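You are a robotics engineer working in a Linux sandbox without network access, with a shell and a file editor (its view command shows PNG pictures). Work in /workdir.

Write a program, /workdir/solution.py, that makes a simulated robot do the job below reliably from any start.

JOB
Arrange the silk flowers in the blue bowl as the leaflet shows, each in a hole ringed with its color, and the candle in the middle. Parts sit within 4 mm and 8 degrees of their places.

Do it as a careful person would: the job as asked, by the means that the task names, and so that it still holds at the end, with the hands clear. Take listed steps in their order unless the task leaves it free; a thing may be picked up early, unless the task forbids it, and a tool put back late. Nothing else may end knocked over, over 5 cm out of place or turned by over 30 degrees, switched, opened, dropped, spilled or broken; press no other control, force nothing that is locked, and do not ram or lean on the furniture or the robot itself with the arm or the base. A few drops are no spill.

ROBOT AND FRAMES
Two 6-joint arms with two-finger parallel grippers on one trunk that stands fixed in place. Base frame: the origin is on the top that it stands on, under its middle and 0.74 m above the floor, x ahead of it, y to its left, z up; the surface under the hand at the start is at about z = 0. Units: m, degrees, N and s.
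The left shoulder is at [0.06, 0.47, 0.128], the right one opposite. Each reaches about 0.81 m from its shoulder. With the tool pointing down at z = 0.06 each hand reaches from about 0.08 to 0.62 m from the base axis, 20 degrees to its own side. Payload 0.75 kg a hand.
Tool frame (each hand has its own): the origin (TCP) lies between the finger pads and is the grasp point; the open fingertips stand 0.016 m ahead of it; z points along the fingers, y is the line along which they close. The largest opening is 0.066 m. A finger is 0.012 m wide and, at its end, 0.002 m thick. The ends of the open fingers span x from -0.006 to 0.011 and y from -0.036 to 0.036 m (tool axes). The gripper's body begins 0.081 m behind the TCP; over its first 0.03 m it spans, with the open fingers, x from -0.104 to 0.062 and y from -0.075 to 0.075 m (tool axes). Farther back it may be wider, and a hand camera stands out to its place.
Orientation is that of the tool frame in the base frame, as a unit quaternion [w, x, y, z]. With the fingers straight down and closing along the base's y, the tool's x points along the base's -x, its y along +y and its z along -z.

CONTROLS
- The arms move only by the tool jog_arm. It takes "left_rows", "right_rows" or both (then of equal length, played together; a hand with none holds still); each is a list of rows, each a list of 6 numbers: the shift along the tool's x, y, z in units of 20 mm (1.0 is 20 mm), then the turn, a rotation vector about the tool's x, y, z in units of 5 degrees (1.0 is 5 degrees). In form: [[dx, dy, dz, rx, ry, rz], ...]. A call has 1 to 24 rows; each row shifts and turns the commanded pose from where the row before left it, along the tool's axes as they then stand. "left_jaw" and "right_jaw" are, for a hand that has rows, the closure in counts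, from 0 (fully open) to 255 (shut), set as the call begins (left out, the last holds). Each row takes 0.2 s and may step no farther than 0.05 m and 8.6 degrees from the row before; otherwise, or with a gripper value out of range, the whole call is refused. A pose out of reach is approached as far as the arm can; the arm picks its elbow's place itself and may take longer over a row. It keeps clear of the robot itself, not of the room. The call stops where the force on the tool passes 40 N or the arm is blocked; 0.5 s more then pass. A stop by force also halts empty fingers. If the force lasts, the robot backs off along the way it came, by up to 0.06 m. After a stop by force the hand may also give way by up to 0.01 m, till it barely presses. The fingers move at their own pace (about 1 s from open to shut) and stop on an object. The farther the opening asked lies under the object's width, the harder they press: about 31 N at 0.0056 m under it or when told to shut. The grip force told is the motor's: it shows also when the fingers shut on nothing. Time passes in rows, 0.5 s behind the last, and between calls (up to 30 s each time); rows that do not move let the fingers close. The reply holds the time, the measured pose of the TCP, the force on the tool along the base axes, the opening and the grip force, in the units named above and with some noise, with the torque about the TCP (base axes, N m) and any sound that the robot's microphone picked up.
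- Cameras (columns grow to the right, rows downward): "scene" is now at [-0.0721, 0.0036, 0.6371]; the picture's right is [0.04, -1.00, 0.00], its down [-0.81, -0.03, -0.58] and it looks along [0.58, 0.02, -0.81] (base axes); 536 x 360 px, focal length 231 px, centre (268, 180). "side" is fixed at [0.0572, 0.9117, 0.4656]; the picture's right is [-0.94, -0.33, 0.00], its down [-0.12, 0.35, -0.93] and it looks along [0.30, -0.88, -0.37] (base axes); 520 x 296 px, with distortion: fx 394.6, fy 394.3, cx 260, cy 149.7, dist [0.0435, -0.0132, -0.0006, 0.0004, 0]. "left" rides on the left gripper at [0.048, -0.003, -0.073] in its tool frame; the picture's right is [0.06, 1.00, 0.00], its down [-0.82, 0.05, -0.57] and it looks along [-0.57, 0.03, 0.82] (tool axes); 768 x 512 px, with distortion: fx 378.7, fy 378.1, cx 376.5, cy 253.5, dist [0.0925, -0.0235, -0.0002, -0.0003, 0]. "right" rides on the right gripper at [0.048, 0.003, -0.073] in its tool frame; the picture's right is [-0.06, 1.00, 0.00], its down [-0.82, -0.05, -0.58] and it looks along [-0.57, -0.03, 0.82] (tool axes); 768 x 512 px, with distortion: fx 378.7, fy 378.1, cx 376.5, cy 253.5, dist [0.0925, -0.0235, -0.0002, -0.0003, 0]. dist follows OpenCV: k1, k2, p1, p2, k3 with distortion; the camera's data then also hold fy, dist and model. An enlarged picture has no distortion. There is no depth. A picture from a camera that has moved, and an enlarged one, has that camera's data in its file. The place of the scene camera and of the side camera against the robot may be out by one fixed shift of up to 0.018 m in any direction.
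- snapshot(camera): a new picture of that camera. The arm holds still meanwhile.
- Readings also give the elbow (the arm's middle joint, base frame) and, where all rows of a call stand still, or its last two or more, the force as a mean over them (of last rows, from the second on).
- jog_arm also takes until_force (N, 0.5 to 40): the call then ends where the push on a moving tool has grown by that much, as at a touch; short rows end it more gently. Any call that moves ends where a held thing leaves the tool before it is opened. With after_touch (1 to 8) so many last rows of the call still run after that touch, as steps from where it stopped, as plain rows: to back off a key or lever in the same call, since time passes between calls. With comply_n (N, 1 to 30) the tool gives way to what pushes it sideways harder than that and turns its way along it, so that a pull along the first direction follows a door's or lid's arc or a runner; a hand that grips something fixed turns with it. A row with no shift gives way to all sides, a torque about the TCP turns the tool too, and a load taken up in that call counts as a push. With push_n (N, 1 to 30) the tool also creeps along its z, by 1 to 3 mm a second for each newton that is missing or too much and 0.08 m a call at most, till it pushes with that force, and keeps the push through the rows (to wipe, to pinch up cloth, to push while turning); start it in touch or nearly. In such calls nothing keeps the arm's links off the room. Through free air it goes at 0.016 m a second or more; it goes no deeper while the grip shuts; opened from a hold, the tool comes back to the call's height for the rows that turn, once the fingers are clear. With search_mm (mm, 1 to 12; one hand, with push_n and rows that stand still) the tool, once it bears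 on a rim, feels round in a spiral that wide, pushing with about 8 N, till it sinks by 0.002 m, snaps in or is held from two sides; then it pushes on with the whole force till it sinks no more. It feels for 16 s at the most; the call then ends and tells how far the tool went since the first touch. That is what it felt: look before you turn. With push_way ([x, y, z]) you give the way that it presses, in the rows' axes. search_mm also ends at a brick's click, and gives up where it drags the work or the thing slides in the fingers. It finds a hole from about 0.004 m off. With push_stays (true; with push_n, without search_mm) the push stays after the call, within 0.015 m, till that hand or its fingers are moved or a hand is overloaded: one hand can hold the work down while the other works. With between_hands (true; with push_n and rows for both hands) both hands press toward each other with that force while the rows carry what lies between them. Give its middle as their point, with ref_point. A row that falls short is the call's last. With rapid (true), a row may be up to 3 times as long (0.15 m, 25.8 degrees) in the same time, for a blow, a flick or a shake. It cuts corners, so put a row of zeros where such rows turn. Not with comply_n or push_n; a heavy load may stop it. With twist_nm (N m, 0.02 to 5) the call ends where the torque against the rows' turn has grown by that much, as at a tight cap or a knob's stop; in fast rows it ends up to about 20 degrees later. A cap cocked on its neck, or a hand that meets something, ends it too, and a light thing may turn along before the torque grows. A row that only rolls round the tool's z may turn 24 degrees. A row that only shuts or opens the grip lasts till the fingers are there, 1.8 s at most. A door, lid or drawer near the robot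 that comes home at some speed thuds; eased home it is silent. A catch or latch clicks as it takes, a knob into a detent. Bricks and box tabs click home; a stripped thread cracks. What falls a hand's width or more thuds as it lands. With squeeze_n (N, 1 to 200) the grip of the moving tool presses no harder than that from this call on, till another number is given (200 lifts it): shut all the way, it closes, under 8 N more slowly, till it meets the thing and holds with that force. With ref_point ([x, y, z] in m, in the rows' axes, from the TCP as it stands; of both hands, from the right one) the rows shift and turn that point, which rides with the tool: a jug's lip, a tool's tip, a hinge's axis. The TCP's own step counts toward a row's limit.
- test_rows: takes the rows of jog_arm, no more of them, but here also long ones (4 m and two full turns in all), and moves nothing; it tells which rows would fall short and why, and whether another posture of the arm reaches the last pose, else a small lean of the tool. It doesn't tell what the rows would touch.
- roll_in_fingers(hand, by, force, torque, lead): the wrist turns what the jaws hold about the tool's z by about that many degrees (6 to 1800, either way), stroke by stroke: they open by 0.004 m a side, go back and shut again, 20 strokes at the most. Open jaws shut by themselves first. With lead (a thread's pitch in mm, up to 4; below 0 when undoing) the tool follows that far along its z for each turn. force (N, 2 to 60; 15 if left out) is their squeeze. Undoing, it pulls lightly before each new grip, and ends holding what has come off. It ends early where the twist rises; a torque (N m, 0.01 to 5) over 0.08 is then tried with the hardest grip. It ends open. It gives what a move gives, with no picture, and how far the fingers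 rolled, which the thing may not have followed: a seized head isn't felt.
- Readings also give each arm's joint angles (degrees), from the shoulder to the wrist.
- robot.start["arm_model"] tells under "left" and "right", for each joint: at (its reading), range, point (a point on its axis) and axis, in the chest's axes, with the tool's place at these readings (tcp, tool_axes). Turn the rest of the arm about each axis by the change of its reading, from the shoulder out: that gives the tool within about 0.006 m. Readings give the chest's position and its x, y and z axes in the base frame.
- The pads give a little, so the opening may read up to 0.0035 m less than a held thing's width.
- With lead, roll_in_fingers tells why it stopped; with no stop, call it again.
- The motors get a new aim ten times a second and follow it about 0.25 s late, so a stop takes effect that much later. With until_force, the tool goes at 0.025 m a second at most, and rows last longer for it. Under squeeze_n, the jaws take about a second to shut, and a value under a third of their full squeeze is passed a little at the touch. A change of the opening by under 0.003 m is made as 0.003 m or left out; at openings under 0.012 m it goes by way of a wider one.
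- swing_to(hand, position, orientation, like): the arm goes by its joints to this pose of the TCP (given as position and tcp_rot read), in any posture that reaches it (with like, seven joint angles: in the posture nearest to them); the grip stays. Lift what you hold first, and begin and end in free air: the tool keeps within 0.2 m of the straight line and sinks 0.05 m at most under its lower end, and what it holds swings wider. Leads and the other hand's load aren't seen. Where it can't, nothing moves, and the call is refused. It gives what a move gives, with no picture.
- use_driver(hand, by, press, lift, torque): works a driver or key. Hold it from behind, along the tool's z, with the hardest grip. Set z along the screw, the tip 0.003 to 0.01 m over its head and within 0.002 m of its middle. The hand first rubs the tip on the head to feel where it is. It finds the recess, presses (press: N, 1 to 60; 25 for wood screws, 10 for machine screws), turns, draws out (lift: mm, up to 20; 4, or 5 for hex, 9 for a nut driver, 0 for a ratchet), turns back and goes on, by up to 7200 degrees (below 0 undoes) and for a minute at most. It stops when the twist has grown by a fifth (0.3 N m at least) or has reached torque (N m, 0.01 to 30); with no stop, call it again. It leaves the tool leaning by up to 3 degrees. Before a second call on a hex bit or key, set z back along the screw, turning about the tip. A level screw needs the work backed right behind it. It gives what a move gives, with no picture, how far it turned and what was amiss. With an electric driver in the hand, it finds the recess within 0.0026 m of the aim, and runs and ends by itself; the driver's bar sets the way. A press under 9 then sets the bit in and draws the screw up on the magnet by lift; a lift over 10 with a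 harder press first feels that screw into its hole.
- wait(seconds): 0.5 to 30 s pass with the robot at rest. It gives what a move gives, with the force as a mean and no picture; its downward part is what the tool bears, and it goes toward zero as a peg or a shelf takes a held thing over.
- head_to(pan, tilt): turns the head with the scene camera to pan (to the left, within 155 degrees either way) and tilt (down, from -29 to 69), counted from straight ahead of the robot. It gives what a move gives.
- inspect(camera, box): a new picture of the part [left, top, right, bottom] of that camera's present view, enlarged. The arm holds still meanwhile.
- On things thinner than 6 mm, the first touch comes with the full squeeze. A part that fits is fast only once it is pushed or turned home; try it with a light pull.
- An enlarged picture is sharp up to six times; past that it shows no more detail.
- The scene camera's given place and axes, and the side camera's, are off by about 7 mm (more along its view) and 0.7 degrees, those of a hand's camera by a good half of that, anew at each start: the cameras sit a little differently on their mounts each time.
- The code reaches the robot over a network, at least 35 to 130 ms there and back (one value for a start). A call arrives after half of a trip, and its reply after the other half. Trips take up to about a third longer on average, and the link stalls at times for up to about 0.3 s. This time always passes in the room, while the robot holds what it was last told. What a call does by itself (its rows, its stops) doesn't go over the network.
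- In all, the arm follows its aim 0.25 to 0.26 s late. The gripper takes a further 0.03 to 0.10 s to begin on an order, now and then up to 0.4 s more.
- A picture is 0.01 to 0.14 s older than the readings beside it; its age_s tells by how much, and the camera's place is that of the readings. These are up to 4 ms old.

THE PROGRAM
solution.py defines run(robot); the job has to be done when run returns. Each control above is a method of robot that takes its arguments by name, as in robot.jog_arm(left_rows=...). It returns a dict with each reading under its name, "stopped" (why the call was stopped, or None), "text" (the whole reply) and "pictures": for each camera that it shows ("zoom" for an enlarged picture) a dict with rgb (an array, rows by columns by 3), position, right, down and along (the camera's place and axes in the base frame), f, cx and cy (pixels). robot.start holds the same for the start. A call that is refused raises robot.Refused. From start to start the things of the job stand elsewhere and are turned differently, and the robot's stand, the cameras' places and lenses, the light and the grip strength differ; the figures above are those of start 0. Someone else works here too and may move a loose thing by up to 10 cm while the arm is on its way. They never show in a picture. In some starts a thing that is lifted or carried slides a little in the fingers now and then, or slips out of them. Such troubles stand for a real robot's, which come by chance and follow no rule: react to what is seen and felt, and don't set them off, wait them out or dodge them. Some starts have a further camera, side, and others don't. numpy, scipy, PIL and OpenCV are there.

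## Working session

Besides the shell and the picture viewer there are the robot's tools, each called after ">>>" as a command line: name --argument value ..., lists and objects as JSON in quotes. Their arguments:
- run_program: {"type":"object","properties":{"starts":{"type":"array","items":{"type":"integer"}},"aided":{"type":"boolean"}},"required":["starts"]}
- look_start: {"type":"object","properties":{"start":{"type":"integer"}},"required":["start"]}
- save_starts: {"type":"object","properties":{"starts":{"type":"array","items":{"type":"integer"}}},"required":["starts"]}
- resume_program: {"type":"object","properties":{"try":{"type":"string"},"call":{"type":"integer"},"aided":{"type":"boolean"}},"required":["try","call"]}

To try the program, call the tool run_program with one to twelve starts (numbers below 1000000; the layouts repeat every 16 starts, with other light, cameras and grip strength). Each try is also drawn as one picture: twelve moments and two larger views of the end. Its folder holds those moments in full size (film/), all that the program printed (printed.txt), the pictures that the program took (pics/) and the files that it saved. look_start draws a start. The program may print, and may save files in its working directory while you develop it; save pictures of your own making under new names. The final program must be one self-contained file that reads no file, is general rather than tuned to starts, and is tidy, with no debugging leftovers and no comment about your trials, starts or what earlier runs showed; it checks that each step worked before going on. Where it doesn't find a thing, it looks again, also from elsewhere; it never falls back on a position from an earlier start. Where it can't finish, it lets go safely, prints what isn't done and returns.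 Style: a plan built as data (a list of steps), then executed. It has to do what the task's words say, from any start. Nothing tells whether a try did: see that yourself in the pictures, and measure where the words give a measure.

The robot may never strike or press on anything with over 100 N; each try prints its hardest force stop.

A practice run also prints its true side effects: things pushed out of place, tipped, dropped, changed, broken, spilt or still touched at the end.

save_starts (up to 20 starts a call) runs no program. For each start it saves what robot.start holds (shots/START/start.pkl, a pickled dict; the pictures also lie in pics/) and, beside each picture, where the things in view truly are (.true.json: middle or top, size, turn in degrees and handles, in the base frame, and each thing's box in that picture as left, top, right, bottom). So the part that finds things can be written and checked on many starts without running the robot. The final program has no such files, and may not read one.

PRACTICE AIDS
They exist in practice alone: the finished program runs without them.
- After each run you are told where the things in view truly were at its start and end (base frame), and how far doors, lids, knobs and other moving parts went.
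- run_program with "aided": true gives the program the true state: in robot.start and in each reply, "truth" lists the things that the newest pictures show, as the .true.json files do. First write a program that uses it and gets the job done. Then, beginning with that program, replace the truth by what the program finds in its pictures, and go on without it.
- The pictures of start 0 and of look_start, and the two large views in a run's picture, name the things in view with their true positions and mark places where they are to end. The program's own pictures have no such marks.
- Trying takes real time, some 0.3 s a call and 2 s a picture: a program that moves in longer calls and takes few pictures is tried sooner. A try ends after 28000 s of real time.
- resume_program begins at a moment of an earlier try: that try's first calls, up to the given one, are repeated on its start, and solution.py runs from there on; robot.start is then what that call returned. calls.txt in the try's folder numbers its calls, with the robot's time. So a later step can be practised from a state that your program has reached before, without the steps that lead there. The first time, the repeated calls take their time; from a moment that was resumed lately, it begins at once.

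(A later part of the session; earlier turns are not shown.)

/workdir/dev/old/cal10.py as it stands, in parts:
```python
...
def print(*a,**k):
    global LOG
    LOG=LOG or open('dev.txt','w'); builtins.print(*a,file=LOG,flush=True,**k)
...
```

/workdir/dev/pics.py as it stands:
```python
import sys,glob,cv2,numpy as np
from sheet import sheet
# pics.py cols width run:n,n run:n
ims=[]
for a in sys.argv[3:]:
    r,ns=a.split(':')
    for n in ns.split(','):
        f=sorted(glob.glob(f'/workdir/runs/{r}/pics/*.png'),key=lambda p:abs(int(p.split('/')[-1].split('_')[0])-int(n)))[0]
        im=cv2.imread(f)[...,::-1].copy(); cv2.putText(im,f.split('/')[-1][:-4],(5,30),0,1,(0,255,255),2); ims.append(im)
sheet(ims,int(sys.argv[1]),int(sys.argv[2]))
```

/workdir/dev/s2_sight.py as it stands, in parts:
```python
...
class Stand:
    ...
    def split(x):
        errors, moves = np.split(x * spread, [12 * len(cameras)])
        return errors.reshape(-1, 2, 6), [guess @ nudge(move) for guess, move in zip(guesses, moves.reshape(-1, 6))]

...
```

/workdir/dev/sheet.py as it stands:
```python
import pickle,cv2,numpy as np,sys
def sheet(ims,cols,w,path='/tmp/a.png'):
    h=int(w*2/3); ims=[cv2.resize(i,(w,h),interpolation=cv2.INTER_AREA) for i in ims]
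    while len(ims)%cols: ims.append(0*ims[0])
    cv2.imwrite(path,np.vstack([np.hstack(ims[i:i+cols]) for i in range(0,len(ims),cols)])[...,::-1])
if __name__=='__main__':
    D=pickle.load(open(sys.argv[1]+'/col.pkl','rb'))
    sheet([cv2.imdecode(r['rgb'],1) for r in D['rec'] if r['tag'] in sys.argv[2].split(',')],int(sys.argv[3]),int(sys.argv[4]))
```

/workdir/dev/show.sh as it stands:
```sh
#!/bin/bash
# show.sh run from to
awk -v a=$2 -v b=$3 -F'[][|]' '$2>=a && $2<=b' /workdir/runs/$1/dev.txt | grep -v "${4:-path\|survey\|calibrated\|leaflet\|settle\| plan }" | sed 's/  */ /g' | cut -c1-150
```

```bash
cd /workdir/dev; python pics.py 3 620 021_start32:413,415,419 021_start54:420,422,426 021_start56:373,375,378; ls ../runs/021_start54/pics | grep png | awk -F_ '$1>410 && $1<470' | tr '\n' ' '
```

```text
411_left.png 415_left.png 428_scene.png 429_zoom.png 430_zoom.png 432_left.png 434_left.png 436_zoom.png 437_zoom.png 438_zoom.png 439_zoom.png 440_zoom.png 441_zoom.png 443_left.png 446_left.png 448_left.png 450_left.png 454_right.png 456_right.png 458_right.png 460_right.png 465_left.png 467_left.png 
```

View /tmp/a.png

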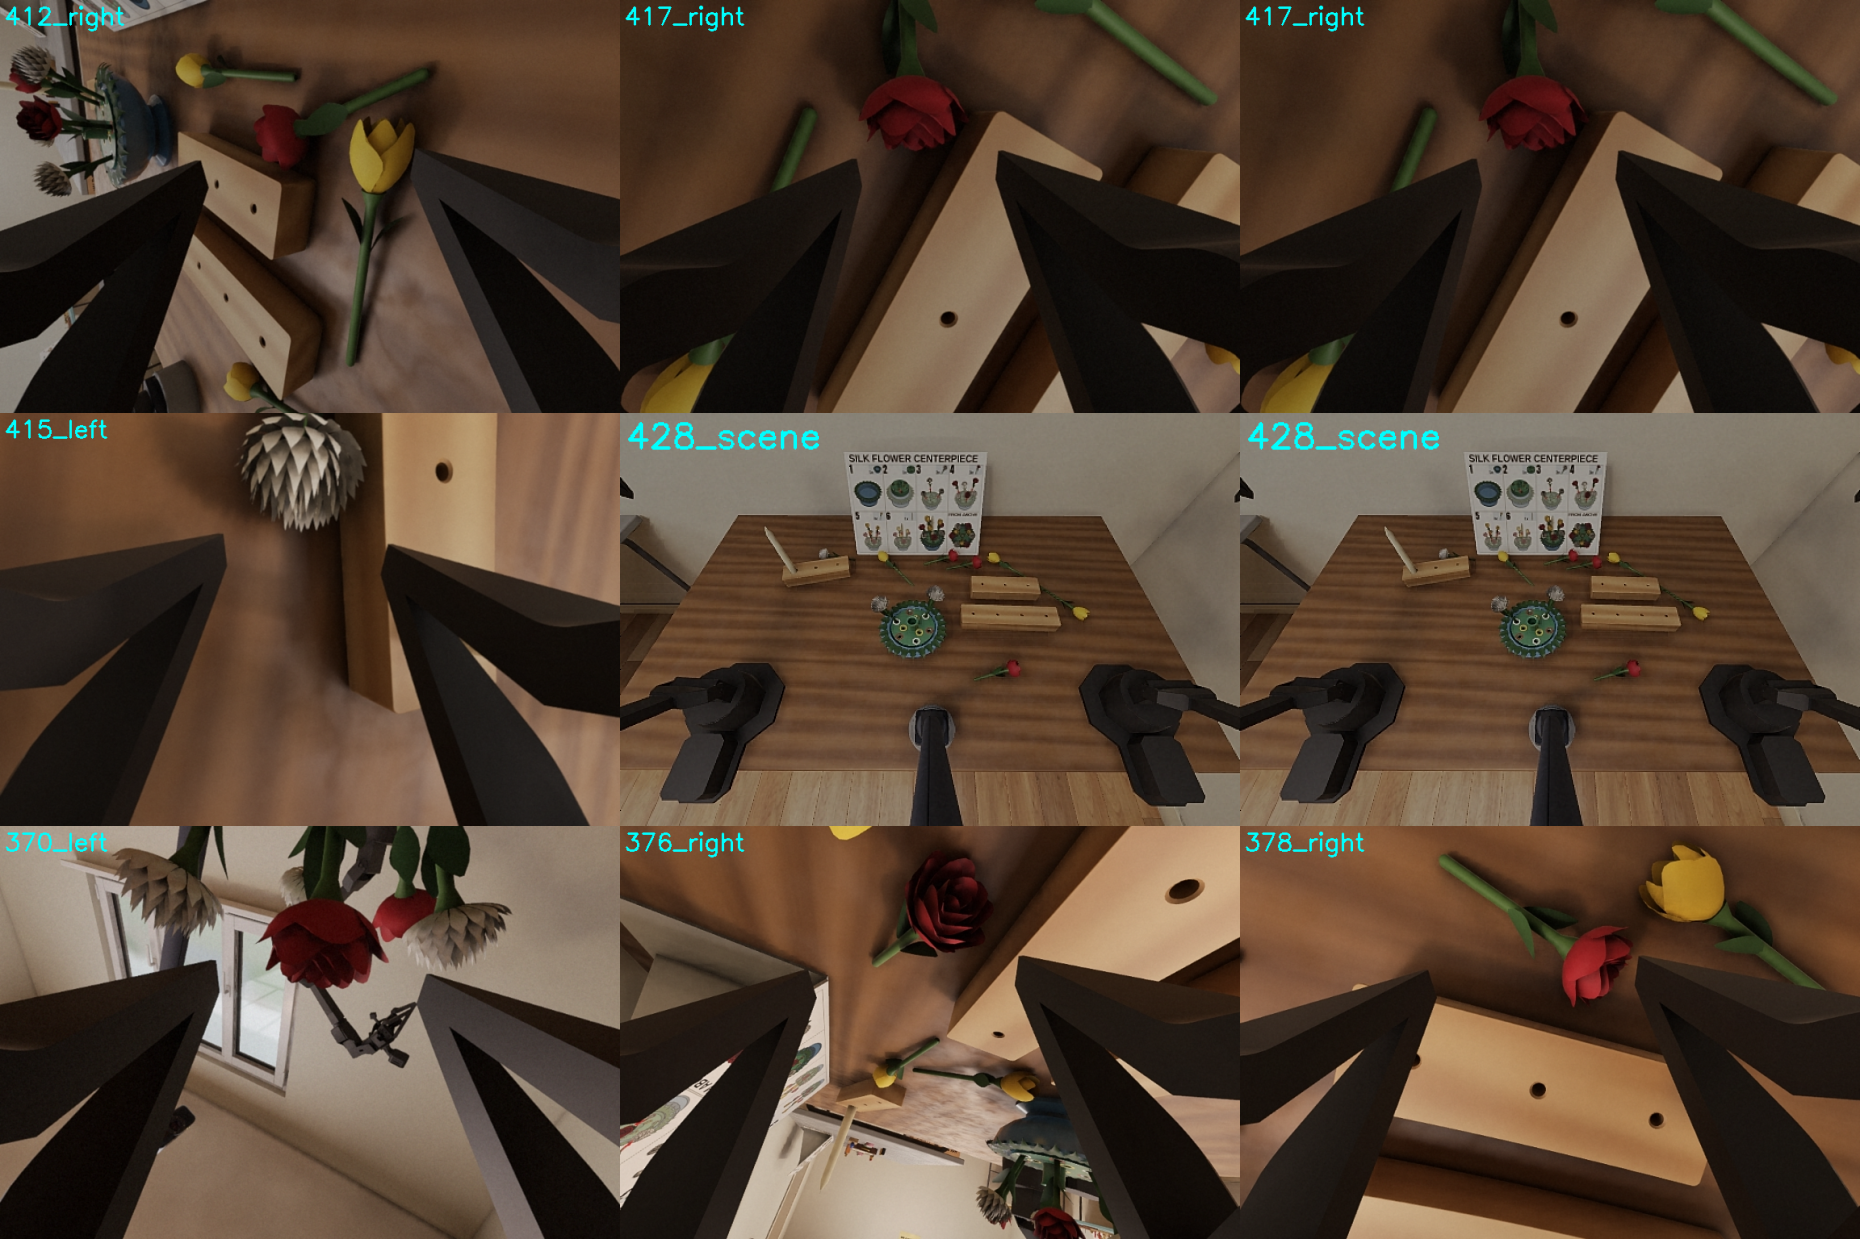

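```bash
cd /workdir/runs/021_start54; cat pics/415_left.json | head -c 900; echo; ls -la --time-style=full-iso pics | sed -n '4,12p'; head -20 calls.txt; ls; ls film
```

```text
{"position": [0.5894, 0.4428, 0.1505], "right": [-0.8922, -0.1152, 0.4366], "down": [-0.1274, 0.9919, 0.0014], "along": [-0.4332, -0.0544, -0.8996], "f": 378.7, "cx": 376.5, "cy": 253.5, "fy": 378.1, "dist": [0.0925, -0.0235, -0.0002, -0.0003, 0], "model": "radial", "age_s": 0.042}
-rw-r--r-- 1 agent agent    276 1970-01-01 00:00:00.000000000 +0000 000_left.json
-rw-r--r-- 1 agent agent 499555 1970-01-01 00:00:00.000000000 +0000 000_left.png
-rw-r--r-- 1 agent agent    281 1970-01-01 00:00:00.000000000 +0000 000_right.json
-rw-r--r-- 1 agent agent 477790 1970-01-01 00:00:00.000000000 +0000 000_right.png
-rw-r--r-- 1 agent agent    201 1970-01-01 00:00:00.000000000 +0000 000_scene.json
-rw-r--r-- 1 agent agent 280552 1970-01-01 00:00:00.000000000 +0000 000_scene.png
-rw-r--r-- 1 agent agent    276 1970-01-01 00:00:00.000000000 +0000 000_side.json
-rw-r--r-- 1 agent agent 219420 1970-01-01 00:00:00.000000000 +0000 000_side.png
-rw-r--r-- 1 agent agent    196 1970-01-01 00:00:00.000000000 +0000 010_scene.json
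1 1.8 s jog_arm
2 2.6 s swing_to
3 5.9 s jog_arm
4 7.7 s jog_arm
5 8.4 s swing_to
6 11.6 s jog_arm
7 12.7 s head_to
8 12.7 s snapshot
9 12.8 s inspect
10 13.9 s inspect
11 14.0 s inspect
12 14.0 s inspect
13 14.1 s inspect
14 14.1 s inspect
15 14.2 s inspect
16 16.5 s inspect
17 19.2 s jog_arm
18 19.2 s snapshot
19 24.1 s jog_arm
20 24.2 s snapshot
calls.txt
dev.txt
film
film.png
pics
printed.txt
solution.py
00_0s.png
01_53s.png
02_96s.png
03_167s.png
04_223s.png
05_349s.png
06_462s.png
07_684s.png
08_770s.png
09_949s.png
10_1114s.png
11_1304s.png
```

```bash
cd /workdir/dev; cat > pics.py <<'EOF'
import sys,glob,cv2,numpy as np
from sheet import sheet
def by_call(r):
    calls=[int(l.split()[0]) for l in open(f'/workdir/runs/{r}/calls.txt') if l.split()[-1] in('snapshot','inspect')]
    fs=sorted((f for f in glob.glob(f'/workdir/runs/{r}/pics/*.png') if not f.split('/')[-1].startswith('000')),key=lambda p:int(p.split('/')[-1].split('_')[0]))
    if len(calls)!=len(fs): print('mismatch',len(calls),len(fs))
    return dict(zip(calls,fs))
if __name__=='__main__':
    # pics.py cols width run:call,call run:call   (the last picture up to that call)
    ims=[]
    for a in sys.argv[3:]:
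        r,ns=a.split(':'); m=by_call(r)
        for n in ns.split(','):
            c=max(k for k in m if k<=int(n)); f=m[c]
            im=cv2.imread(f)[...,::-1].copy(); cv2.putText(im,f"{r[-7:]} c{c} {f.split('/')[-1][:-4]}",(5,25),0,0.7,(0,255,255),2); ims.append(im)
    sheet(ims,int(sys.argv[1]),int(sys.argv[2]))
EOF
python pics.py 3 620 021_start54:366,368,372 021_start56:332,334,337
```

```text
(no output)
```

View /tmp/a.png

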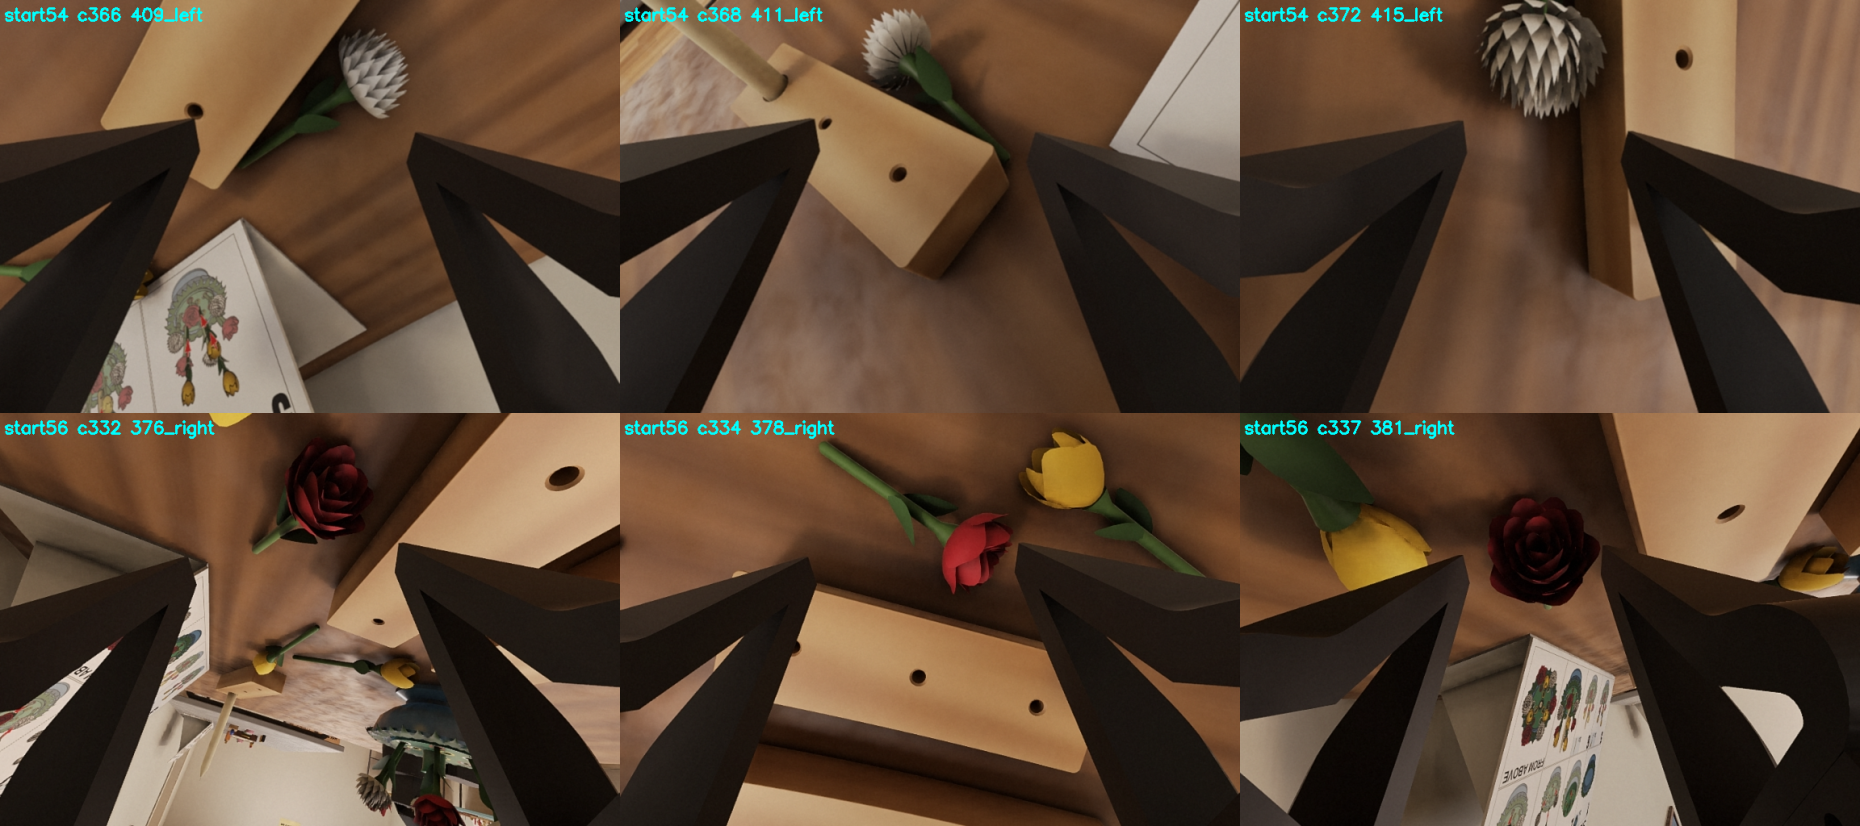

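```bash
cd /workdir/dev; ./show.sh 021_start54 378 440 "path\|calibrated\|leaflet\|review\|shows\|rose\|tulip\|advance"; echo; ./show.sh 021_start56 343 410 "path\|calibrated\|leaflet\|review\|shows\|tulip\|advance"; echo; grep -h "at grasp" ../runs/021_start*/dev.txt | sed 's/.*at grasp//; s/[][]//g' | awk '{n++; for(i=1;i<=3;i++){s[i]+=$i;q[i]+=$i*$i}} END{for(i=1;i<=3;i++) print s[i]/n, sqrt(q[i]/n-(s[i]/n)^2); print n}'
```

```text
[378|432|677s] SETBACK Setback('the fingers did not close on the white chrysanthemum') 
[378|432|677s] STEP set white chrysanthemum 3 1
[385|440|689s] track 8 [-0.121 0.4222 0.0669] 0.002
[415|477|736s] survey chrys mid [0.555 0.323 0.017] axis [-0.04 0.97 0.24] fit [0.73 0.61 0.94] score 50
[415|477|736s] survey candl mid [0.472 0.438 0.103] axis [-0. -0. 1.] fit [0.77 0. 0.45] score 26
[415|477|736s] plan white chrysanthemum take [2.3] put [4.] both [[6.3]]
[422|484|757s] close chrys mid [0.554 0.323 0.023] axis [-0.04 0.96 0.28] fit [1. 0.99 0.9 ] score 51 ERR [7.7 2.2 6.9] dtilt -4.1
[422|484|757s] plan white chrysanthemum take [2.4] put [4.5] both [[6.9]]
[422|484|757s] errand left lean 60 at 0.102 hole 120 [0.5519 0.364 0.0263]
[427|489|772s] approach [ -5.3 1.2 -13.3] [-0.04 0.67 1.59 -0.22 -0.52 -0.33] lag [ 0.04 -0.67 -1.59 0.22 0.52 0.33] way [ 1.2 -1.8 6.2 2. -4.9 -1.8] 
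[428|490|774s] approach [-2. 0.4 -3.2] [-0.07 0.33 0.18 0.1 0.31 -0.08] lag [ 0.08 -0.9 -1.72 0.15 0.3 0.39] way [ 1.2 -1.8 6.2 2. -4.9 -1.8] 0.0
[429|491|775s] approach [1.6 1.7 2. ] [-0.11 -0.01 -0.49 -0.25 0.14 0.02] lag [ 0.14 -0.89 -1.47 0.27 0.23 0.38] way [ 1.2 -1.8 6.2 2. -4.9 -1.8] 0.60
[430|492|777s] at grasp [ 1.4 0.2 -3.3] [ 4.5 -0.3 -0.4]
[431|493|779s] grip 0.0362 0.036
[436|500|790s] in hand turned 1.5 grip [-0.8 -0.2 2.2] fit [0.9954 0.9874 0.4875] axis [-0.8537 -0.0105 -0.5207]
[436|500|790s] held chrys mid [0.371 0.146 0.158] axis [ 0.74 -0.03 0.68] fit [1. 0.99 0.49] score 35 ERR [8.7 2.8 1.9] dtilt -0.6
[437|502|790s] track 8 [-0.1226 0.4224 0.0683] 0.002
[440|505|800s] approach [-2.3 -2.5 5.3] [ 0.29 -0.37 -0.41 0.32 -0.24 0.38] lag [-0.15 -0.52 -1.06 -0.05 0.47 -0.01] way [-1.3 1.8 3.1 -2. -2.7 -3.3] 

[343|384|627s] SETBACK Setback('the fingers did not close on the red rose') 
[343|384|627s] STEP set red rose 3 1
[350|392|638s] track 6 [ 0.0131 -0.7151 -0.0023] -0.005
[380|429|683s] survey rose mid [ 0.536 -0.082 0.017] axis [-0.73 -0.66 0.18] fit [0.85 0.53 1. ] score 53
[380|429|683s] survey candl mid [0.515 0.445 0.103] axis [0.01 0.01 1. ] fit [0.77 0. 0.89] score 24
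[380|429|683s] plan red rose take [3.3] put [4.] both [[7.3]]
[384|433|696s] close rose mid [ 0.535 -0.082 0.015] axis [-0.74 -0.65 0.17] fit [0.99 0.99 1. ] score 59 ERR [ 4.5 -2.4 2.4] dtilt 1.2
[384|433|696s] plan red rose take [3.8] put [4.5] both [[7.9]]
[384|433|696s] errand right lean -45 at 0.103 hole 180 [ 0.5036 -0.1103 0.0221]
[389|438|708s] approach [ -3.8 -4.2 -15.3] [-0.13 1.18 0.54 -0.63 0.18 0.38] lag [ 0.13 -1.18 -0.54 0.63 -0.18 -0.38] way [ 1.2 3.5 -2.2 2. -1.6 -1.8]
[390|439|709s] approach [-0.5 0.7 -4.5] [-0. 0.62 -0.21 0.29 0.22 -0.6 ] lag [ 0.13 -1.62 -0.39 0.42 -0.33 0.04] way [ 1.2 3.5 -2.2 2. -1.6 -1.8] -1.3
[391|440|710s] approach [ 1.5 -0.2 0. ] [-0.09 0.1 -0.08 0.32 -0.23 -0.12] lag [ 0.17 -1.67 -0.35 0.26 -0.21 0.1 ] way [ 1.2 3.5 -2.2 2. -1.6 -1.8] -0
[392|441|712s] at grasp [-0.7 1.8 -3.3] [-2.4 -1.3 0.4]
[393|442|714s] grip 0.0358 0.032
[400|451|732s] in hand turned 2.0 grip [ 3.3 -0.3 4.8] fit [0.9955 0.4292 0.8125] axis [ 0.7307 -0.0033 -0.6827]
[400|451|732s] held rose mid [ 0.38 -0.06 0.247] axis [0.4 0.06 0.92] fit [1. 0.43 0.81] score 30 ERR [ 8.5 -0.9 2.8] dtilt 0.8
[401|453|732s] track 7 [-0.0007 -0.0086 -0.0038] -0.0
[403|455|740s] approach [-1.8 0.1 7.1] [ 0.15 -0.6 -0.06 0.13 -0.13 0.2 ] lag [ 0.03 -1.07 -0.29 0.13 -0.09 -0.1 ] way [-1.2 1.8 3.2 2. -3.6 -2.9] 0.3
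[404|456|742s] approach [ 1.3 -1.2 -1.1] [-0.16 -0.04 0.16 0.05 0.16 -0.52] lag [ 0.14 -1.05 -0.4 0.09 -0.2 0.26] way [-1.2 1.8 3.2 2. -3.6 -2.9] -0.3
[405|457|743s] approach [-1.1 0.4 -0.1] [ 0.04 0.08 -0.09 0.3 0.07 0.11] lag [ 0.12 -1.09 -0.36 -0.05 -0.24 0.21] way [-1.2 1.8 3.2 2. -3.6 -2.9] 0.30

-0.0677215 1.3693
-0.113291 1.31217
-1.43038 1.74046
158
```

```bash
cd /workdir/dev; ./show.sh 021_start51 56 82 "path\|calibrated\|leaflet\|review\|shows"; echo; ./show.sh 021_start54 60 82 "path\|calibrated\|leaflet\|review\|shows\|approach"; ./show.sh 021_start54 118 138 "path\|calibrated\|leaflet\|review\|shows\|approach"
```

```text
[56|72|86s] survey chrys mid [0.445 0.278 0.013] axis [0.76 0.63 0.15] fit [0.94 0.85 0.57] score 51
[56|72|86s] survey chrys mid [ 0.299 -0.369 0.015] axis [ 0.97 -0.12 0.22] fit [0.95 0.82 0.99] score 41
[56|72|86s] survey chrys mid [0.204 0.379 0.015] axis [0.23 0.95 0.22] fit [0.94 0.89 0.92] score 37
[56|72|86s] survey rose mid [ 0.159 -0.16 0.013] axis [ 0.42 -0.89 0.17] fit [0.97 0.77 0.99] score 43
[56|72|86s] survey rose mid [ 0.133 -0.058 0.013] axis [ 0.97 -0.15 0.17] fit [0.97 0.91 0.98] score 31
[56|72|86s] survey rose mid [ 0.186 -0.329 0.013] axis [-0.97 0.18 0.17] fit [0.87 0.92 1. ] score 30
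[56|72|86s] survey tulip mid [ 0.353 -0.354 0.02 ] axis [ 0.51 -0.86 -0.05] fit [0.88 0.14 0.98] score 53
[56|72|86s] survey tulip mid [0.463 0.197 0.011] axis [0.57 0.82 0.09] fit [0.99 1. 1. ] score 41
[56|72|86s] survey tulip mid [ 0.466 -0.242 0.01 ] axis [-0.11 0.99 0.09] fit [0.94 0.96 0.99] score 38
[56|72|86s] survey candl mid [0.385 0.515 0.102] axis [ 0.01 -0.01 1. ] fit [0.84 0. 0.98] score 20
[56|72|86s] STEP put the frog into the bowl 0
[56|72|86s] frog plan [11.7 11.6 11.7 11.6 11. 11.7 11.7 11.7] 19.238757196679096 left [ 0. -0. -1.] 225.0
[60|76|101s] recess [0.2478 0.0883 0.0721] 0.9487648
[63|79|106s] frog by hand 7 [-0.6 0.6 0.1] 0.6
[64|80|108s] approach [-0.8 2. -3.9] [-0.22 0.65 0.2 0.07 0.07 -0.47] lag [ 0.22 -0.65 -0.2 -0.07 -0.07 0.47] way [-1.2 2.3 2.5 -2. -4.8 1.8] 1.4
[65|81|109s] approach [-0.6 0.5 -1.1] [-0.03 0.24 0.01 0.07 0.15 0.32] lag [ 0.24 -0.82 -0.21 -0.12 -0.17 0.25] way [-1.2 2.3 2.5 -2. -4.8 1.8] 0.5
[66|82|110s] approach [-0.5 -0.1 -0.1] [ 0.14 -0.17 0.19 -0.08 -0.21 0.17] lag [ 0.17 -0.73 -0.3 -0.08 -0.06 0.16] way [-1.2 2.3 2.5 -2. -4.8 1.8] 0.6
[67|83|112s] at grasp [-1. -0.3 -1.2] [-0.5 -2.3 1.5]
[68|84|114s] grip 0.0263 0.0274
[72|89|124s] bowl under frog 6.560424327850342 7.800000000000001
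[73|90|124s] frog by hand 4 [ 1.1 -0.6 0.4] 2.2
[74|91|126s] approach [-1.3 2. -6.8] [ 0.1 0.39 0.77 -0.11 -0.32 0.11] lag [ 0.07 -1.12 -1.08 0.04 0.25 0.05] way [ 0. 1.8 4.9 -2. -6.1 1.8] 2.4000000
[75|92|128s] approach [-1.3 -0.8 -1. ] [ 0.15 0.2 -0.09 0.12 0.08 -0.12] lag [-0.03 -1.26 -1.01 -0.05 0.2 0.13] way [ 0. 1.8 4.9 -2. -6.1 1.8] 2.0
[76|93|128s] approach [-1.3 -1.1 0.2] [ 0.21 -0.07 0.06 0.04 -0.22 -0.01] lag [-0.14 -1.23 -1.04 -0.07 0.31 0.14] way [ 0. 1.8 4.9 -2. -6.1 1.8] 2.900
[77|94|128s] frog by hand 4 [ 0.3 -0.4 -0.2] 0.3
[78|95|130s] advance -30 [-0. 0. -1.3] [-0.6 -0.1 -4.3] [ 0.1 -0.2 0. -0.3 -0. 0.2] 0.2
[79|96|131s] advance -24 [-0.9 -0.1 0.7] [ 0.4 -1.3 -5.2] [ 0.1 0.2 -0.1 0.1 0.2 0.1] -0.7
[80|97|132s] advance -18 [ 0. 0.8 -4.1] [-0.8 2.5 1.8] [-0. -0.1 -0.7 0. 0.7 0.1] 6.3
[81|98|134s] advance -11 [ 1.6 1.7 -8.3] [0.4 2.3 7. ] [-0.2 -0.5 -0.9 0.1 0.8 -0. ] 11.5
[81|98|134s] frog down [ 2.1 -1.4 19.3] True [0.4 2.3 7. ]
[81|98|134s] SETBACK Setback('the frog does not come to rest in the bowl') 
[81|98|134s] STEP put the frog into the bowl 1

[61|77|99s] recess [0.2469 0.0521 0.0702] 0.78165156
[65|81|108s] frog by hand 7 [ 0.2 1.5 -0.9] 0.3
[69|85|114s] at grasp [ 0.1 1. -1.3] [0.2 0. 1.7]
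[70|86|116s] grip 0.027 0.0274
[73|90|123s] bowl under frog 6.1540679931640625 7.800000000000001
[74|91|123s] frog by hand 5 [-1.3 0.8 0.1] 1.8
[78|95|127s] frog by hand 5 [-0.3 0.2 -0.2] 0.1
[79|96|129s] advance -30 [-0.1 0.2 -0.5] [ 0.7 -0.2 -5.2] [ 0. 0.1 -0.2 -0. 0.2 0.1] 0.5
[80|97|130s] advance -24 [ 0.3 0.8 -1.2] [ 0.2 -0.3 -5. ] [-0. 0.2 -0.5 -0. 0.4 0.2] 0.7
[81|98|132s] advance -18 [ 0.3 -1.2 -1.7] [-0.5 2.2 2.3] [-0.1 -0.1 -0.2 0. 0.6 0.1] 8.0
[82|99|133s] advance -11 [-0.1 -1.8 -7.7] [-2.9 5.9 10.5] [-0.1 -0.9 -0.1 0.2 0.8 0.3] 16.2
[82|99|133s] frog down [-0.6 1.6 18.7] True [-2.9 5.9 10.5]
[82|99|133s] SETBACK Setback('the frog does not come to rest in the bowl') 
[82|99|133s] STEP put the frog into the bowl 1
[121|145|198s] at grasp [-0.4 1.3 -2.3] [0.7 0.2 1.3]
[122|146|200s] grip 0.0264 0.0274
[125|150|208s] bowl under frog 6.066202163696289 7.800000000000001
[126|151|208s] frog by hand 3 [-0.7 1.4 0.2] 1.9
[133|158|218s] frog by hand 3 [ 0.1 -0.5 -0.1] 0.2
[134|159|219s] advance -30 [ 0.3 -0.7 0.2] [ 1. -0.9 -5.5] [ 0. -0.2 0.4 -0.2 -0.4 -0.2] -1.1
[135|160|221s] advance -24 [ 0.1 -0.3 -1.1] [ 0.6 -0.7 -5.5] [ 0. -0.2 0.1 -0.1 -0.1 -0.1] -1.1
[136|161|222s] advance -18 [ 0.5 -1.5 -1.4] [-2. 5.7 -1.2] [-0.1 -0. -0.2 -0. 0.7 -0.2] 3.2
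[137|162|223s] advance -11 [-0.7 -1.9 -4.7] [-1.3 4.2 3.1] [-0.1 -0.3 -0.4 0.3 1.1 -0.3] 7.5
[138|163|225s] advance -4 [-1.9 -1.7 -8.1] [-2.2 5.4 10.5] [ 0.1 -0.7 -0.5 0.4 1.3 -0.1] 14.9
[138|163|225s] frog down [-2.5 1. 12.1] True [-2.2 5.4 10.5]
[138|163|225s] SETBACK Setback('the frog does not come to rest in the bowl') 
[138|163|225s] STEP put the frog into the bowl 2
```

```bash
cd /workdir/dev; grep -n "candl\|SETBACK\|SOUND\|holders" ../runs/021_start63/dev.txt | grep -v shows | sed 's/  */ /g' | cut -c1-190; ./show.sh 021_start63 415 425 "path\|calibrated"; ./show.sh 021_start57 612 625 "path\|calibrated"
```

```text
6:[9|10|11s] leaflet [0.5051 0.1349] 0.9641710917154948 holders [array([ 0.2085, -0.132 ]), array([ 0.3313, -0.1304]), array([0.3424, 0.4479])]
16:[15|22|11s] survey candl mid [0.35 0.523 0.102] axis [ 0.01 -0. 1. ] fit [0.73 0. 0.98] score 21
36:[49|59|86s] leaflet [0.4916 0.1327] 0.9999999021872495 holders [array([ 0.2009, -0.1313]), array([ 0.3223, -0.1284]), array([0.3279, 0.4396])]
46:[55|71|86s] survey candl mid [0.33 0.509 0.102] axis [0.03 0.01 1. ] fit [0.69 0. 0.98] score 21
93:[117|137|210s] leaflet [0.4948 0.1339] 0.9999999021872495 holders [array([ 0.2037, -0.1312]), array([ 0.3255, -0.1279]), array([0.3296, 0.4419])]
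112:[141|167|247s] survey candl mid [0.327 0.506 0.103] axis [-0.03 -0.01 1. ] fit [0.46 0. 0.93] score 28
386:[423|471|780s] SOUND heard: thud
411:[448|499|822s] SETBACK Setback('the yellow tulip is not where it was seen') 
415:[453|505|829s] leaflet [0.4948 0.134 ] 0.9999999021872495 holders [array([ 0.2032, -0.1313]), array([ 0.3232, -0.1282])]
457:[458|511|836s] review candle 0 [False, False, True] False
509:[527|589|969s] STEP set the candle 0
510:[527|589|969s] SETBACK Setback('no loose candle is in sight') 
511:[527|589|969s] STEP set the candle 1
514:[533|596|979s] leaflet [0.4949 0.1336] 0.9006012158516126 holders [array([ 0.2033, -0.1312]), array([ 0.3229, -0.1287])]
556:[538|602|986s] review candle 0 [False, False, False] False
567:[563|633|1032s] SETBACK Setback('no loose candle is in sight') 
568:[563|633|1032s] STEP set the candle 2
571:[567|638|1040s] leaflet [0.4948 0.1336] 0.9009238023024339 holders [array([ 0.2033, -0.1312]), array([ 0.3232, -0.1295])]
613:[572|644|1048s] review candle 0 [False, False, True] False
624:[597|675|1090s] survey candl mid [ 0.528 -0.071 0.089] axis [-0.47 0.03 -0.88] fit [0.3 0.01 1. ] score 23
625:[597|675|1090s] plan candle take [-inf] put [4.] both [[-inf]]
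628:[602|680|1105s] close candl mid [0.496 0.068 0.057] axis [-0.02 -0.88 0.48] fit [0.58 0. 0.69] score 14 ERR [ 170.6 -442.3 -45.2] dtilt 61.5
629:[602|680|1105s] close candl mid [ 0.525 -0.071 0.084] axis [-0.41 0.1 -0.91] fit [0.28 0.03 1. ] score 14 ERR [ 200.3 -581.3 -18.1] dtilt 155.2
630:[602|680|1105s] plan candle take [-inf] put [4.] both [[-inf]]
640:[613|692|1127s] SETBACK Setback('the fingers did not close on the candle') 
641:[613|692|1127s] STEP set the candle 3
644:[620|700|1140s] leaflet [0.4984 0.1432] 0.897435799623147 holders [array([ 0.2035, -0.1311]), array([ 0.3231, -0.1286]), array([0.3219, 0.4482])]
686:[625|706|1147s] review candle 0 [False, False, True] False
697:[650|737|1190s] survey candl mid [0.326 0.511 0.105] axis [ 0.02 -0.02 1. ] fit [0.78 0. 0.66] score 44
698:[650|737|1190s] plan candle take [4.1] put [4.] both [[8.0]]
702:[655|742|1202s] close candl mid [0.325 0.512 0.102] axis [-0. 0.01 1. ] fit [0.67 0. 0.5 ] score 24 ERR [0.5 2.1 0.4] dtilt 0.8
703:[655|742|1202s] plan candle take [5.2] put [4.5] both [[9.7]]
715:[669|758|1231s] held candl mid [0.099 0.272 0.162] axis [-0.18 0.68 0.71] fit [0.98 1. 0.98] score 34 ERR [ 2.3 -0. 0.1] dtilt -0.0
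731:[687|777|1265s] seated candle 0 frog [0.242 0.2024 0.0781]
777:[696|788|1278s] review candle 0 [True, True, True] True
[416|464|763s] shows right yellow tulip 1.0 1.0 96.0
[417|465|766s] approach [0. 3.6 0.4] [ 0.18 0.16 -0.35 0.54 0.05 -0.12] lag [-0.17 -1.07 0.03 0.18 -0.06 -0.21] way [ 1.2 1.8 3.5 2. -3.9 -1.8] 1.0
[418|466|767s] approach [-0.2 -0. -0.5] [-0.05 0.03 0.06 0.14 -0.04 0.02] lag [-0.13 -1.09 -0.01 0.08 -0.03 -0.22] way [ 1.2 1.8 3.5 2. -3.9 -1.8] -0.
[419|467|768s] approach [ 1. -1.3 1.2] [-0.11 -0.08 -0.1 -0.17 0.05 -0.2 ] lag [-0.08 -1.05 0.04 0.17 -0.05 -0.12] way [ 1.2 1.8 3.5 2. -3.9 -1.8] 0.3
[420|468|770s] at grasp [-0.3 0.9 -0.6] [-0.1 -0.3 0.3]
[421|469|772s] grip 0.0224 0.023
[423|471|780s] SOUND heard: thud
[612|683|1169s] advance -70 [-0.5 -0.3 1.6] [0.3 0.2 1.2] [-0.3 -0.2 0.6 0.6 -0.8 -0.7] 1.4
[613|684|1171s] advance -55 [ 1.1 -0.1 0.8] [-0.2 0.6 1. ] [-0.3 0.1 0.1 0.1 -0.2 -0.4] 1.2
[614|685|1172s] advance -40 [0.5 0.7 0.5] [0.8 1.2 0.4] [-0.1 0.2 -0. 0.1 -0.2 0.2] 0.6
[615|686|1174s] advance -30 [0.1 0.9 0.1] [ 0.7 -1. 0.4] [-0.1 0.1 -0.1 0.2 -0.1 0. ] 0.6
[616|687|1175s] advance -24 [-0.4 -0. -0. ] [-0.3 0.2 0.5] [ 0. -0. 0. 0.1 0.1 0.1] 0.7
[617|688|1177s] advance -18 [-0.7 0.5 0.1] [-0.3 -0.4 1.3] [ 0.1 0.1 -0.1 0.2 0. -0.2] 1.5
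[618|689|1178s] advance -11 [-0.5 1.4 0.4] [0. 0.2 1.8] [-0. 0.3 -0.2 0.5 -0.1 -0.7] 2.0
[619|690|1180s] advance -4 [ 0.3 1.1 -1.8] [-0.7 2.3 10.7] [-0. -0.2 -0.3 0. 0.3 -0.5] 10.9
[621|692|1184s] SOUND heard: thud
[621|692|1184s] plan yellow tulip take [-inf 4.] put [4. 4.] both [[-inf, -inf], [8.0, 8.0]]
```

```bash
cd /workdir/dev; ./show.sh 021_start63 404 448 "calibrated\|approach\|advance\|shows"; python pics.py 3 620 021_start63:116,425,428,452,566,619
```

```text
[405|453|741s] pushed 23.7 True [-0.2 -4.5 4.8] 0.0213
[407|455|745s] seated yellow tulip 270 frog [0.242 0.2024 0.0781]
[408|456|745s] STEP set yellow tulip 2 0
[408|456|745s] plan yellow tulip take [3.4 3.5] put [4. 4.] both [[-inf, 7.3], [-inf, 7.2]]
[409|457|748s] path right 0.035 1
[411|459|753s] path right 0.035 1
[413|461|756s] close tulip mid [ 0.442 -0.269 0.015] axis [ 0.98 -0.15 0.13] fit [0.67 0.15 0.96] score 41 ERR [2.9 1.3 4.1] dtilt -2.3
[413|461|756s] close tulip mid [ 0.369 -0.211 0.01 ] axis [ 0.09 -0.99 0.14] fit [ 0.88 -0.06 0.85] score 31 ERR [-1.5 2.5 -1.3] dtilt -2.9
[413|461|756s] plan yellow tulip take [3.9] put [4. 4.5] both [[-inf, 8.3]]
[413|461|756s] errand right lean 75 at 0.158 hole 150 [ 0.5091 -0.2789 0.018 ]
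[414|462|759s] path right 0.035 1
[420|468|770s] at grasp [-0.3 0.9 -0.6] [-0.1 -0.3 0.3]
[421|469|772s] grip 0.0224 0.023
[422|470|776s] path right 0.035 1
[423|471|780s] SOUND heard: thud
[424|473|780s] path right 0.035 2
[426|476|786s] in hand turned 0.6 grip [-2.3 -0.5 -3. ] fit [0.9534 0.8639 0. ] axis [-0.9647 0.009 -0.2633]
[426|476|786s] held tulip mid [0.221 0.018 0.211] axis [ 0.71 -0.04 0.71] fit [0.95 0.86 0. ] score 28 ERR [4.7 1.5 4. ] dtilt 0.1
[427|478|786s] track 3 [-0.0106 0.2266 0.0109] 0.002
[427|478|786s] path right 0.035 2
[440|491|807s] pushed 22.1 True [-0.9 4.6 5. ] 0.0224
[442|493|811s] seated yellow tulip 150 frog [0.242 0.2024 0.0781]
[443|494|811s] STEP set yellow tulip 3 0
[443|494|811s] plan yellow tulip take [4.] put [4.] both [[-inf]]
[444|495|814s] path right 0.035 2
[446|497|819s] path right 0.035 1
[448|499|822s] SETBACK Setback('the yellow tulip is not where it was seen') 
[448|499|822s] STEP set yellow tulip 3 1
```

View /tmp/a.png

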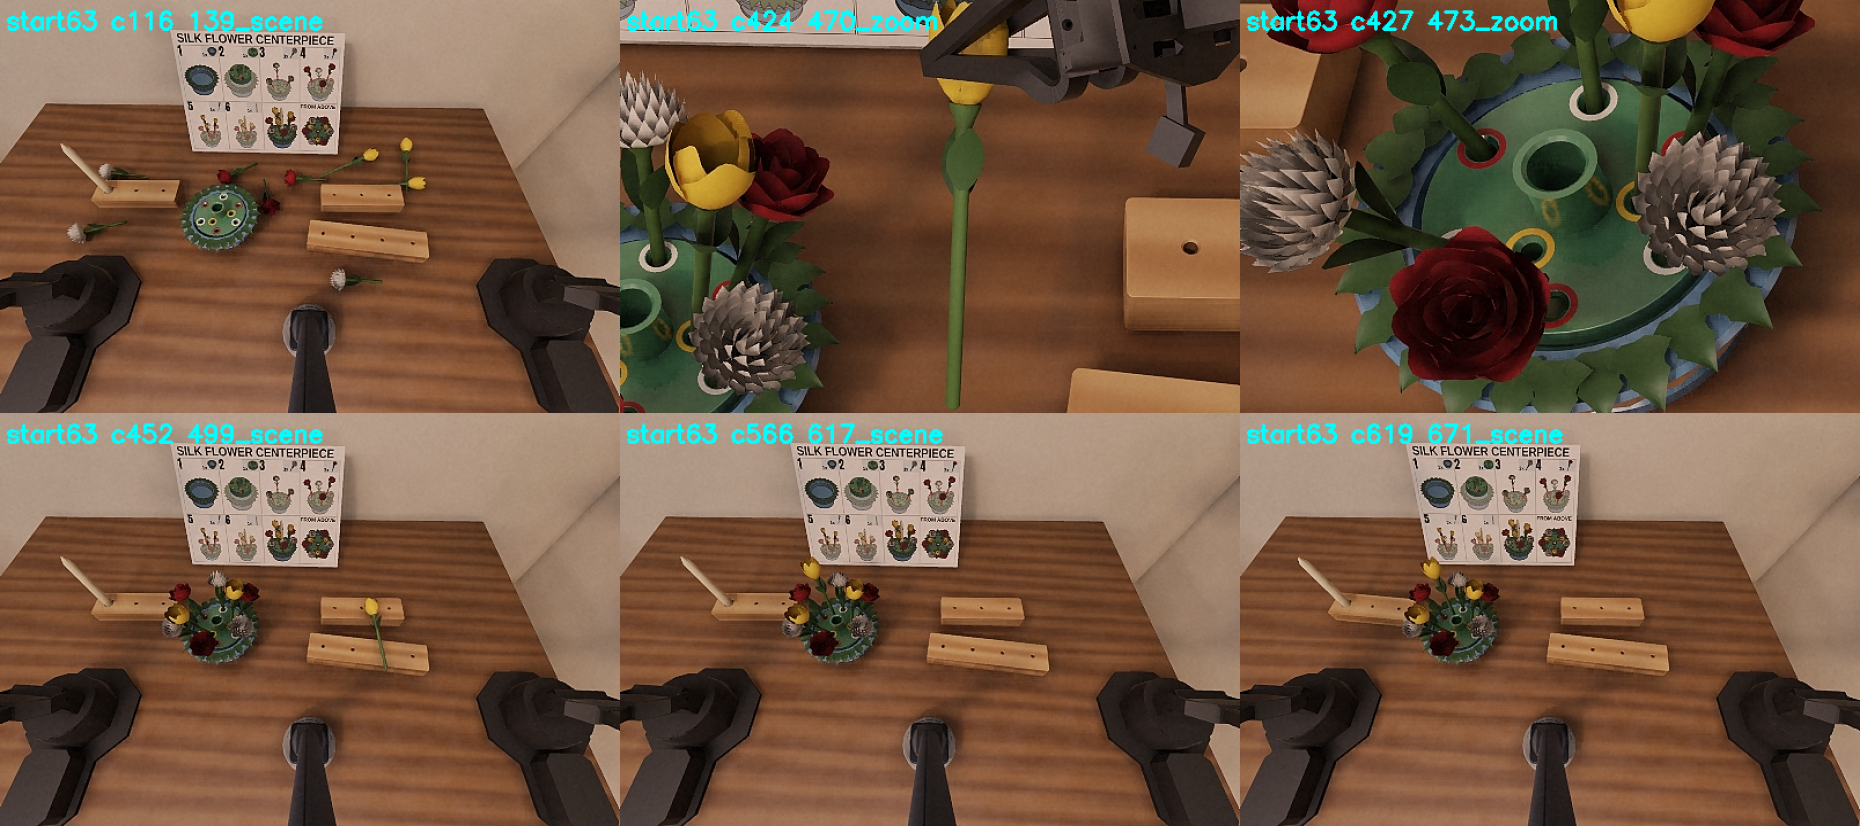

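```bash
cd /workdir/dev; grep "chrys" ../runs/021_start53/dev.txt | grep -v "shows\|review\|held\|seated" | sed 's/  */ /g' | cut -c1-150 | head -30; python - <<'EOF'
from pics import by_call
m=by_call('021_start53'); print([(c,f.split('/')[-1][:-4]) for c,f in m.items() if 215<c<290])
EOF
./show.sh 021_start57 596 612 "calibrated\|approach\|shows"
```

```text
[15|22|12s] survey chrys mid [0.385 0.524 0.014] axis [ 0.98 -0.04 0.19] fit [0.91 0.83 0.96] score 45
[15|22|12s] survey chrys mid [ 0.531 -0.163 0.014] axis [-0.31 -0.93 0.19] fit [0.96 0.96 0.96] score 41
[56|72|90s] survey chrys mid [0.379 0.537 0.014] axis [ 0.98 -0.03 0.18] fit [0.92 0.72 0.95] score 42
[56|72|90s] survey chrys mid [ 0.52 -0.156 0.014] axis [-0.32 -0.93 0.2 ] fit [0.96 0.97 0.98] score 40
[56|72|90s] survey chrys mid [ 0.503 -0.154 0.032] axis [-0.6 -0.62 0.5 ] fit [0.91 0.05 0.65] score 26
[142|168|254s] survey chrys mid [ 0.512 -0.157 0.013] axis [-0.3 -0.93 0.21] fit [0.96 0.82 0.86] score 87
[142|168|254s] survey chrys mid [0.375 0.533 0.016] axis [ 0.98 -0.07 0.2 ] fit [0.95 0.79 0.9 ] score 81
[142|168|254s] STEP set white chrysanthemum 1 0
[142|168|254s] plan white chrysanthemum take [4. 1.3] put [4. 4. 4.] both [[7.7, 7.7, 8.0], [5.3, 5.3, 5.3]]
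[146|172|268s] close chrys mid [ 0.511 -0.156 0.013] axis [-0.31 -0.93 0.22] fit [0.97 0.89 0.6 ] score 48 ERR [-4.2 -4.1 -2.5] dtilt -0.5
[146|172|268s] plan white chrysanthemum take [4.5] put [4. 4. 4.5] both [[8.2, 8.2, 9.0]]
[177|206|320s] STEP set white chrysanthemum 2 0
[177|206|320s] plan white chrysanthemum take [1.3] put [4. 4.] both [[5.3, 5.3]]
[184|213|335s] close chrys mid [0.374 0.533 0.015] axis [ 0.98 -0.07 0.2 ] fit [1. 1. 0.75] score 54 ERR [ 0.9 -2.7 -0.6] dtilt 0.6
[184|213|335s] plan white chrysanthemum take [2.] put [4.5 4. ] both [[6.5, 6.0]]
[215|247|384s] STEP set white chrysanthemum 3 0
[215|247|384s] SETBACK Setback('no loose white chrysanthemum is in sight') 
[215|247|384s] STEP set white chrysanthemum 3 1
[252|292|442s] SETBACK Setback('no loose white chrysanthemum is in sight') 
[252|292|442s] STEP set white chrysanthemum 3 2
[288|336|503s] survey chrys mid [0.542 0.34 0.051] axis [ 0.56 0.38 -0.74] fit [0.7 0.91 0.75] score 40
[288|336|503s] plan white chrysanthemum take [1.9] put [4.] both [[5.9]]
[293|341|518s] close chrys mid [0.541 0.34 0.051] axis [ 0.53 0.38 -0.76] fit [0.87 0.98 0.82] score 48 ERR [-1.5 -1.6 -1.2] dtilt 0.4
[293|341|518s] plan white chrysanthemum take [1.7] put [4.5] both [[6.2]]
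[(220, '256_scene'), (221, '257_zoom'), (222, '258_zoom'), (224, '260_left'), (226, '262_left'), (228, '264_zoom'), (229, '265_zoom'), (230, '266_zoom'), (231, '267_zoom'), (232, '268_zoom'), (233, '269_zoom'), (235, '271_left'), (238, '275_left'), (240, '277_left'), (242, '279_left'), (245, '282_right'), (248, '285_right'), (250, '288_right'), (252, '290_right'), (256, '294_scene'), (257, '295_zoom'), (258, '296_zoom'), (260, '298_left'), (262, '300_left'), (265, '303_zoom'), (266, '304_zoom'), (267, '305_zoom'), (268, '306_zoom'), (269, '307_zoom'), (270, '308_zoom'), (272, '310_left'), (274, '312_left'), (277, '316_left'), (279, '318_left'), (282, '321_right'), (284, '323_right'), (286, '325_right'), (288, '327_right')]
[596|667|1133s] path left 0.035 1
[598|669|1136s] path left 0.035 2
[600|671|1142s] close tulip mid [0.249 0.072 0.018] axis [ 0.29 -0.95 0.13] fit [1. 1. 0.96] score 52 ERR [ 0.7 -0.9 7.1] dtilt -2.4
[600|671|1142s] plan yellow tulip take [-inf] put [4. 4.5] both [[-inf, -inf]]
[600|671|1142s] errand left lean 90 at 0.12200000000000001 hole None [0.2687 0.0072 0.0187]
[601|672|1145s] path left 0.035 1
[607|678|1155s] at grasp [-0.3 -0.2 -5. ] [-5.1 1.9 10.9]
[608|679|1157s] grip 0.0084 0.0060125
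[609|680|1160s] path left 0.035 2
[611|682|1166s] advance -90 [-2.8 -0.2 3.2] [-0.3 -1. 0.6] [-0.4 -0.2 1. 1.4 -1. -1.5] 0.8
[612|683|1169s] advance -70 [-0.5 -0.3 1.6] [0.3 0.2 1.2] [-0.3 -0.2 0.6 0.6 -0.8 -0.7] 1.4
```

```bash
cd /workdir/dev; python pics.py 3 620 021_start53:220,230,235,238,240,242,290,293 021_start57:628
```

```text
(no output)
```

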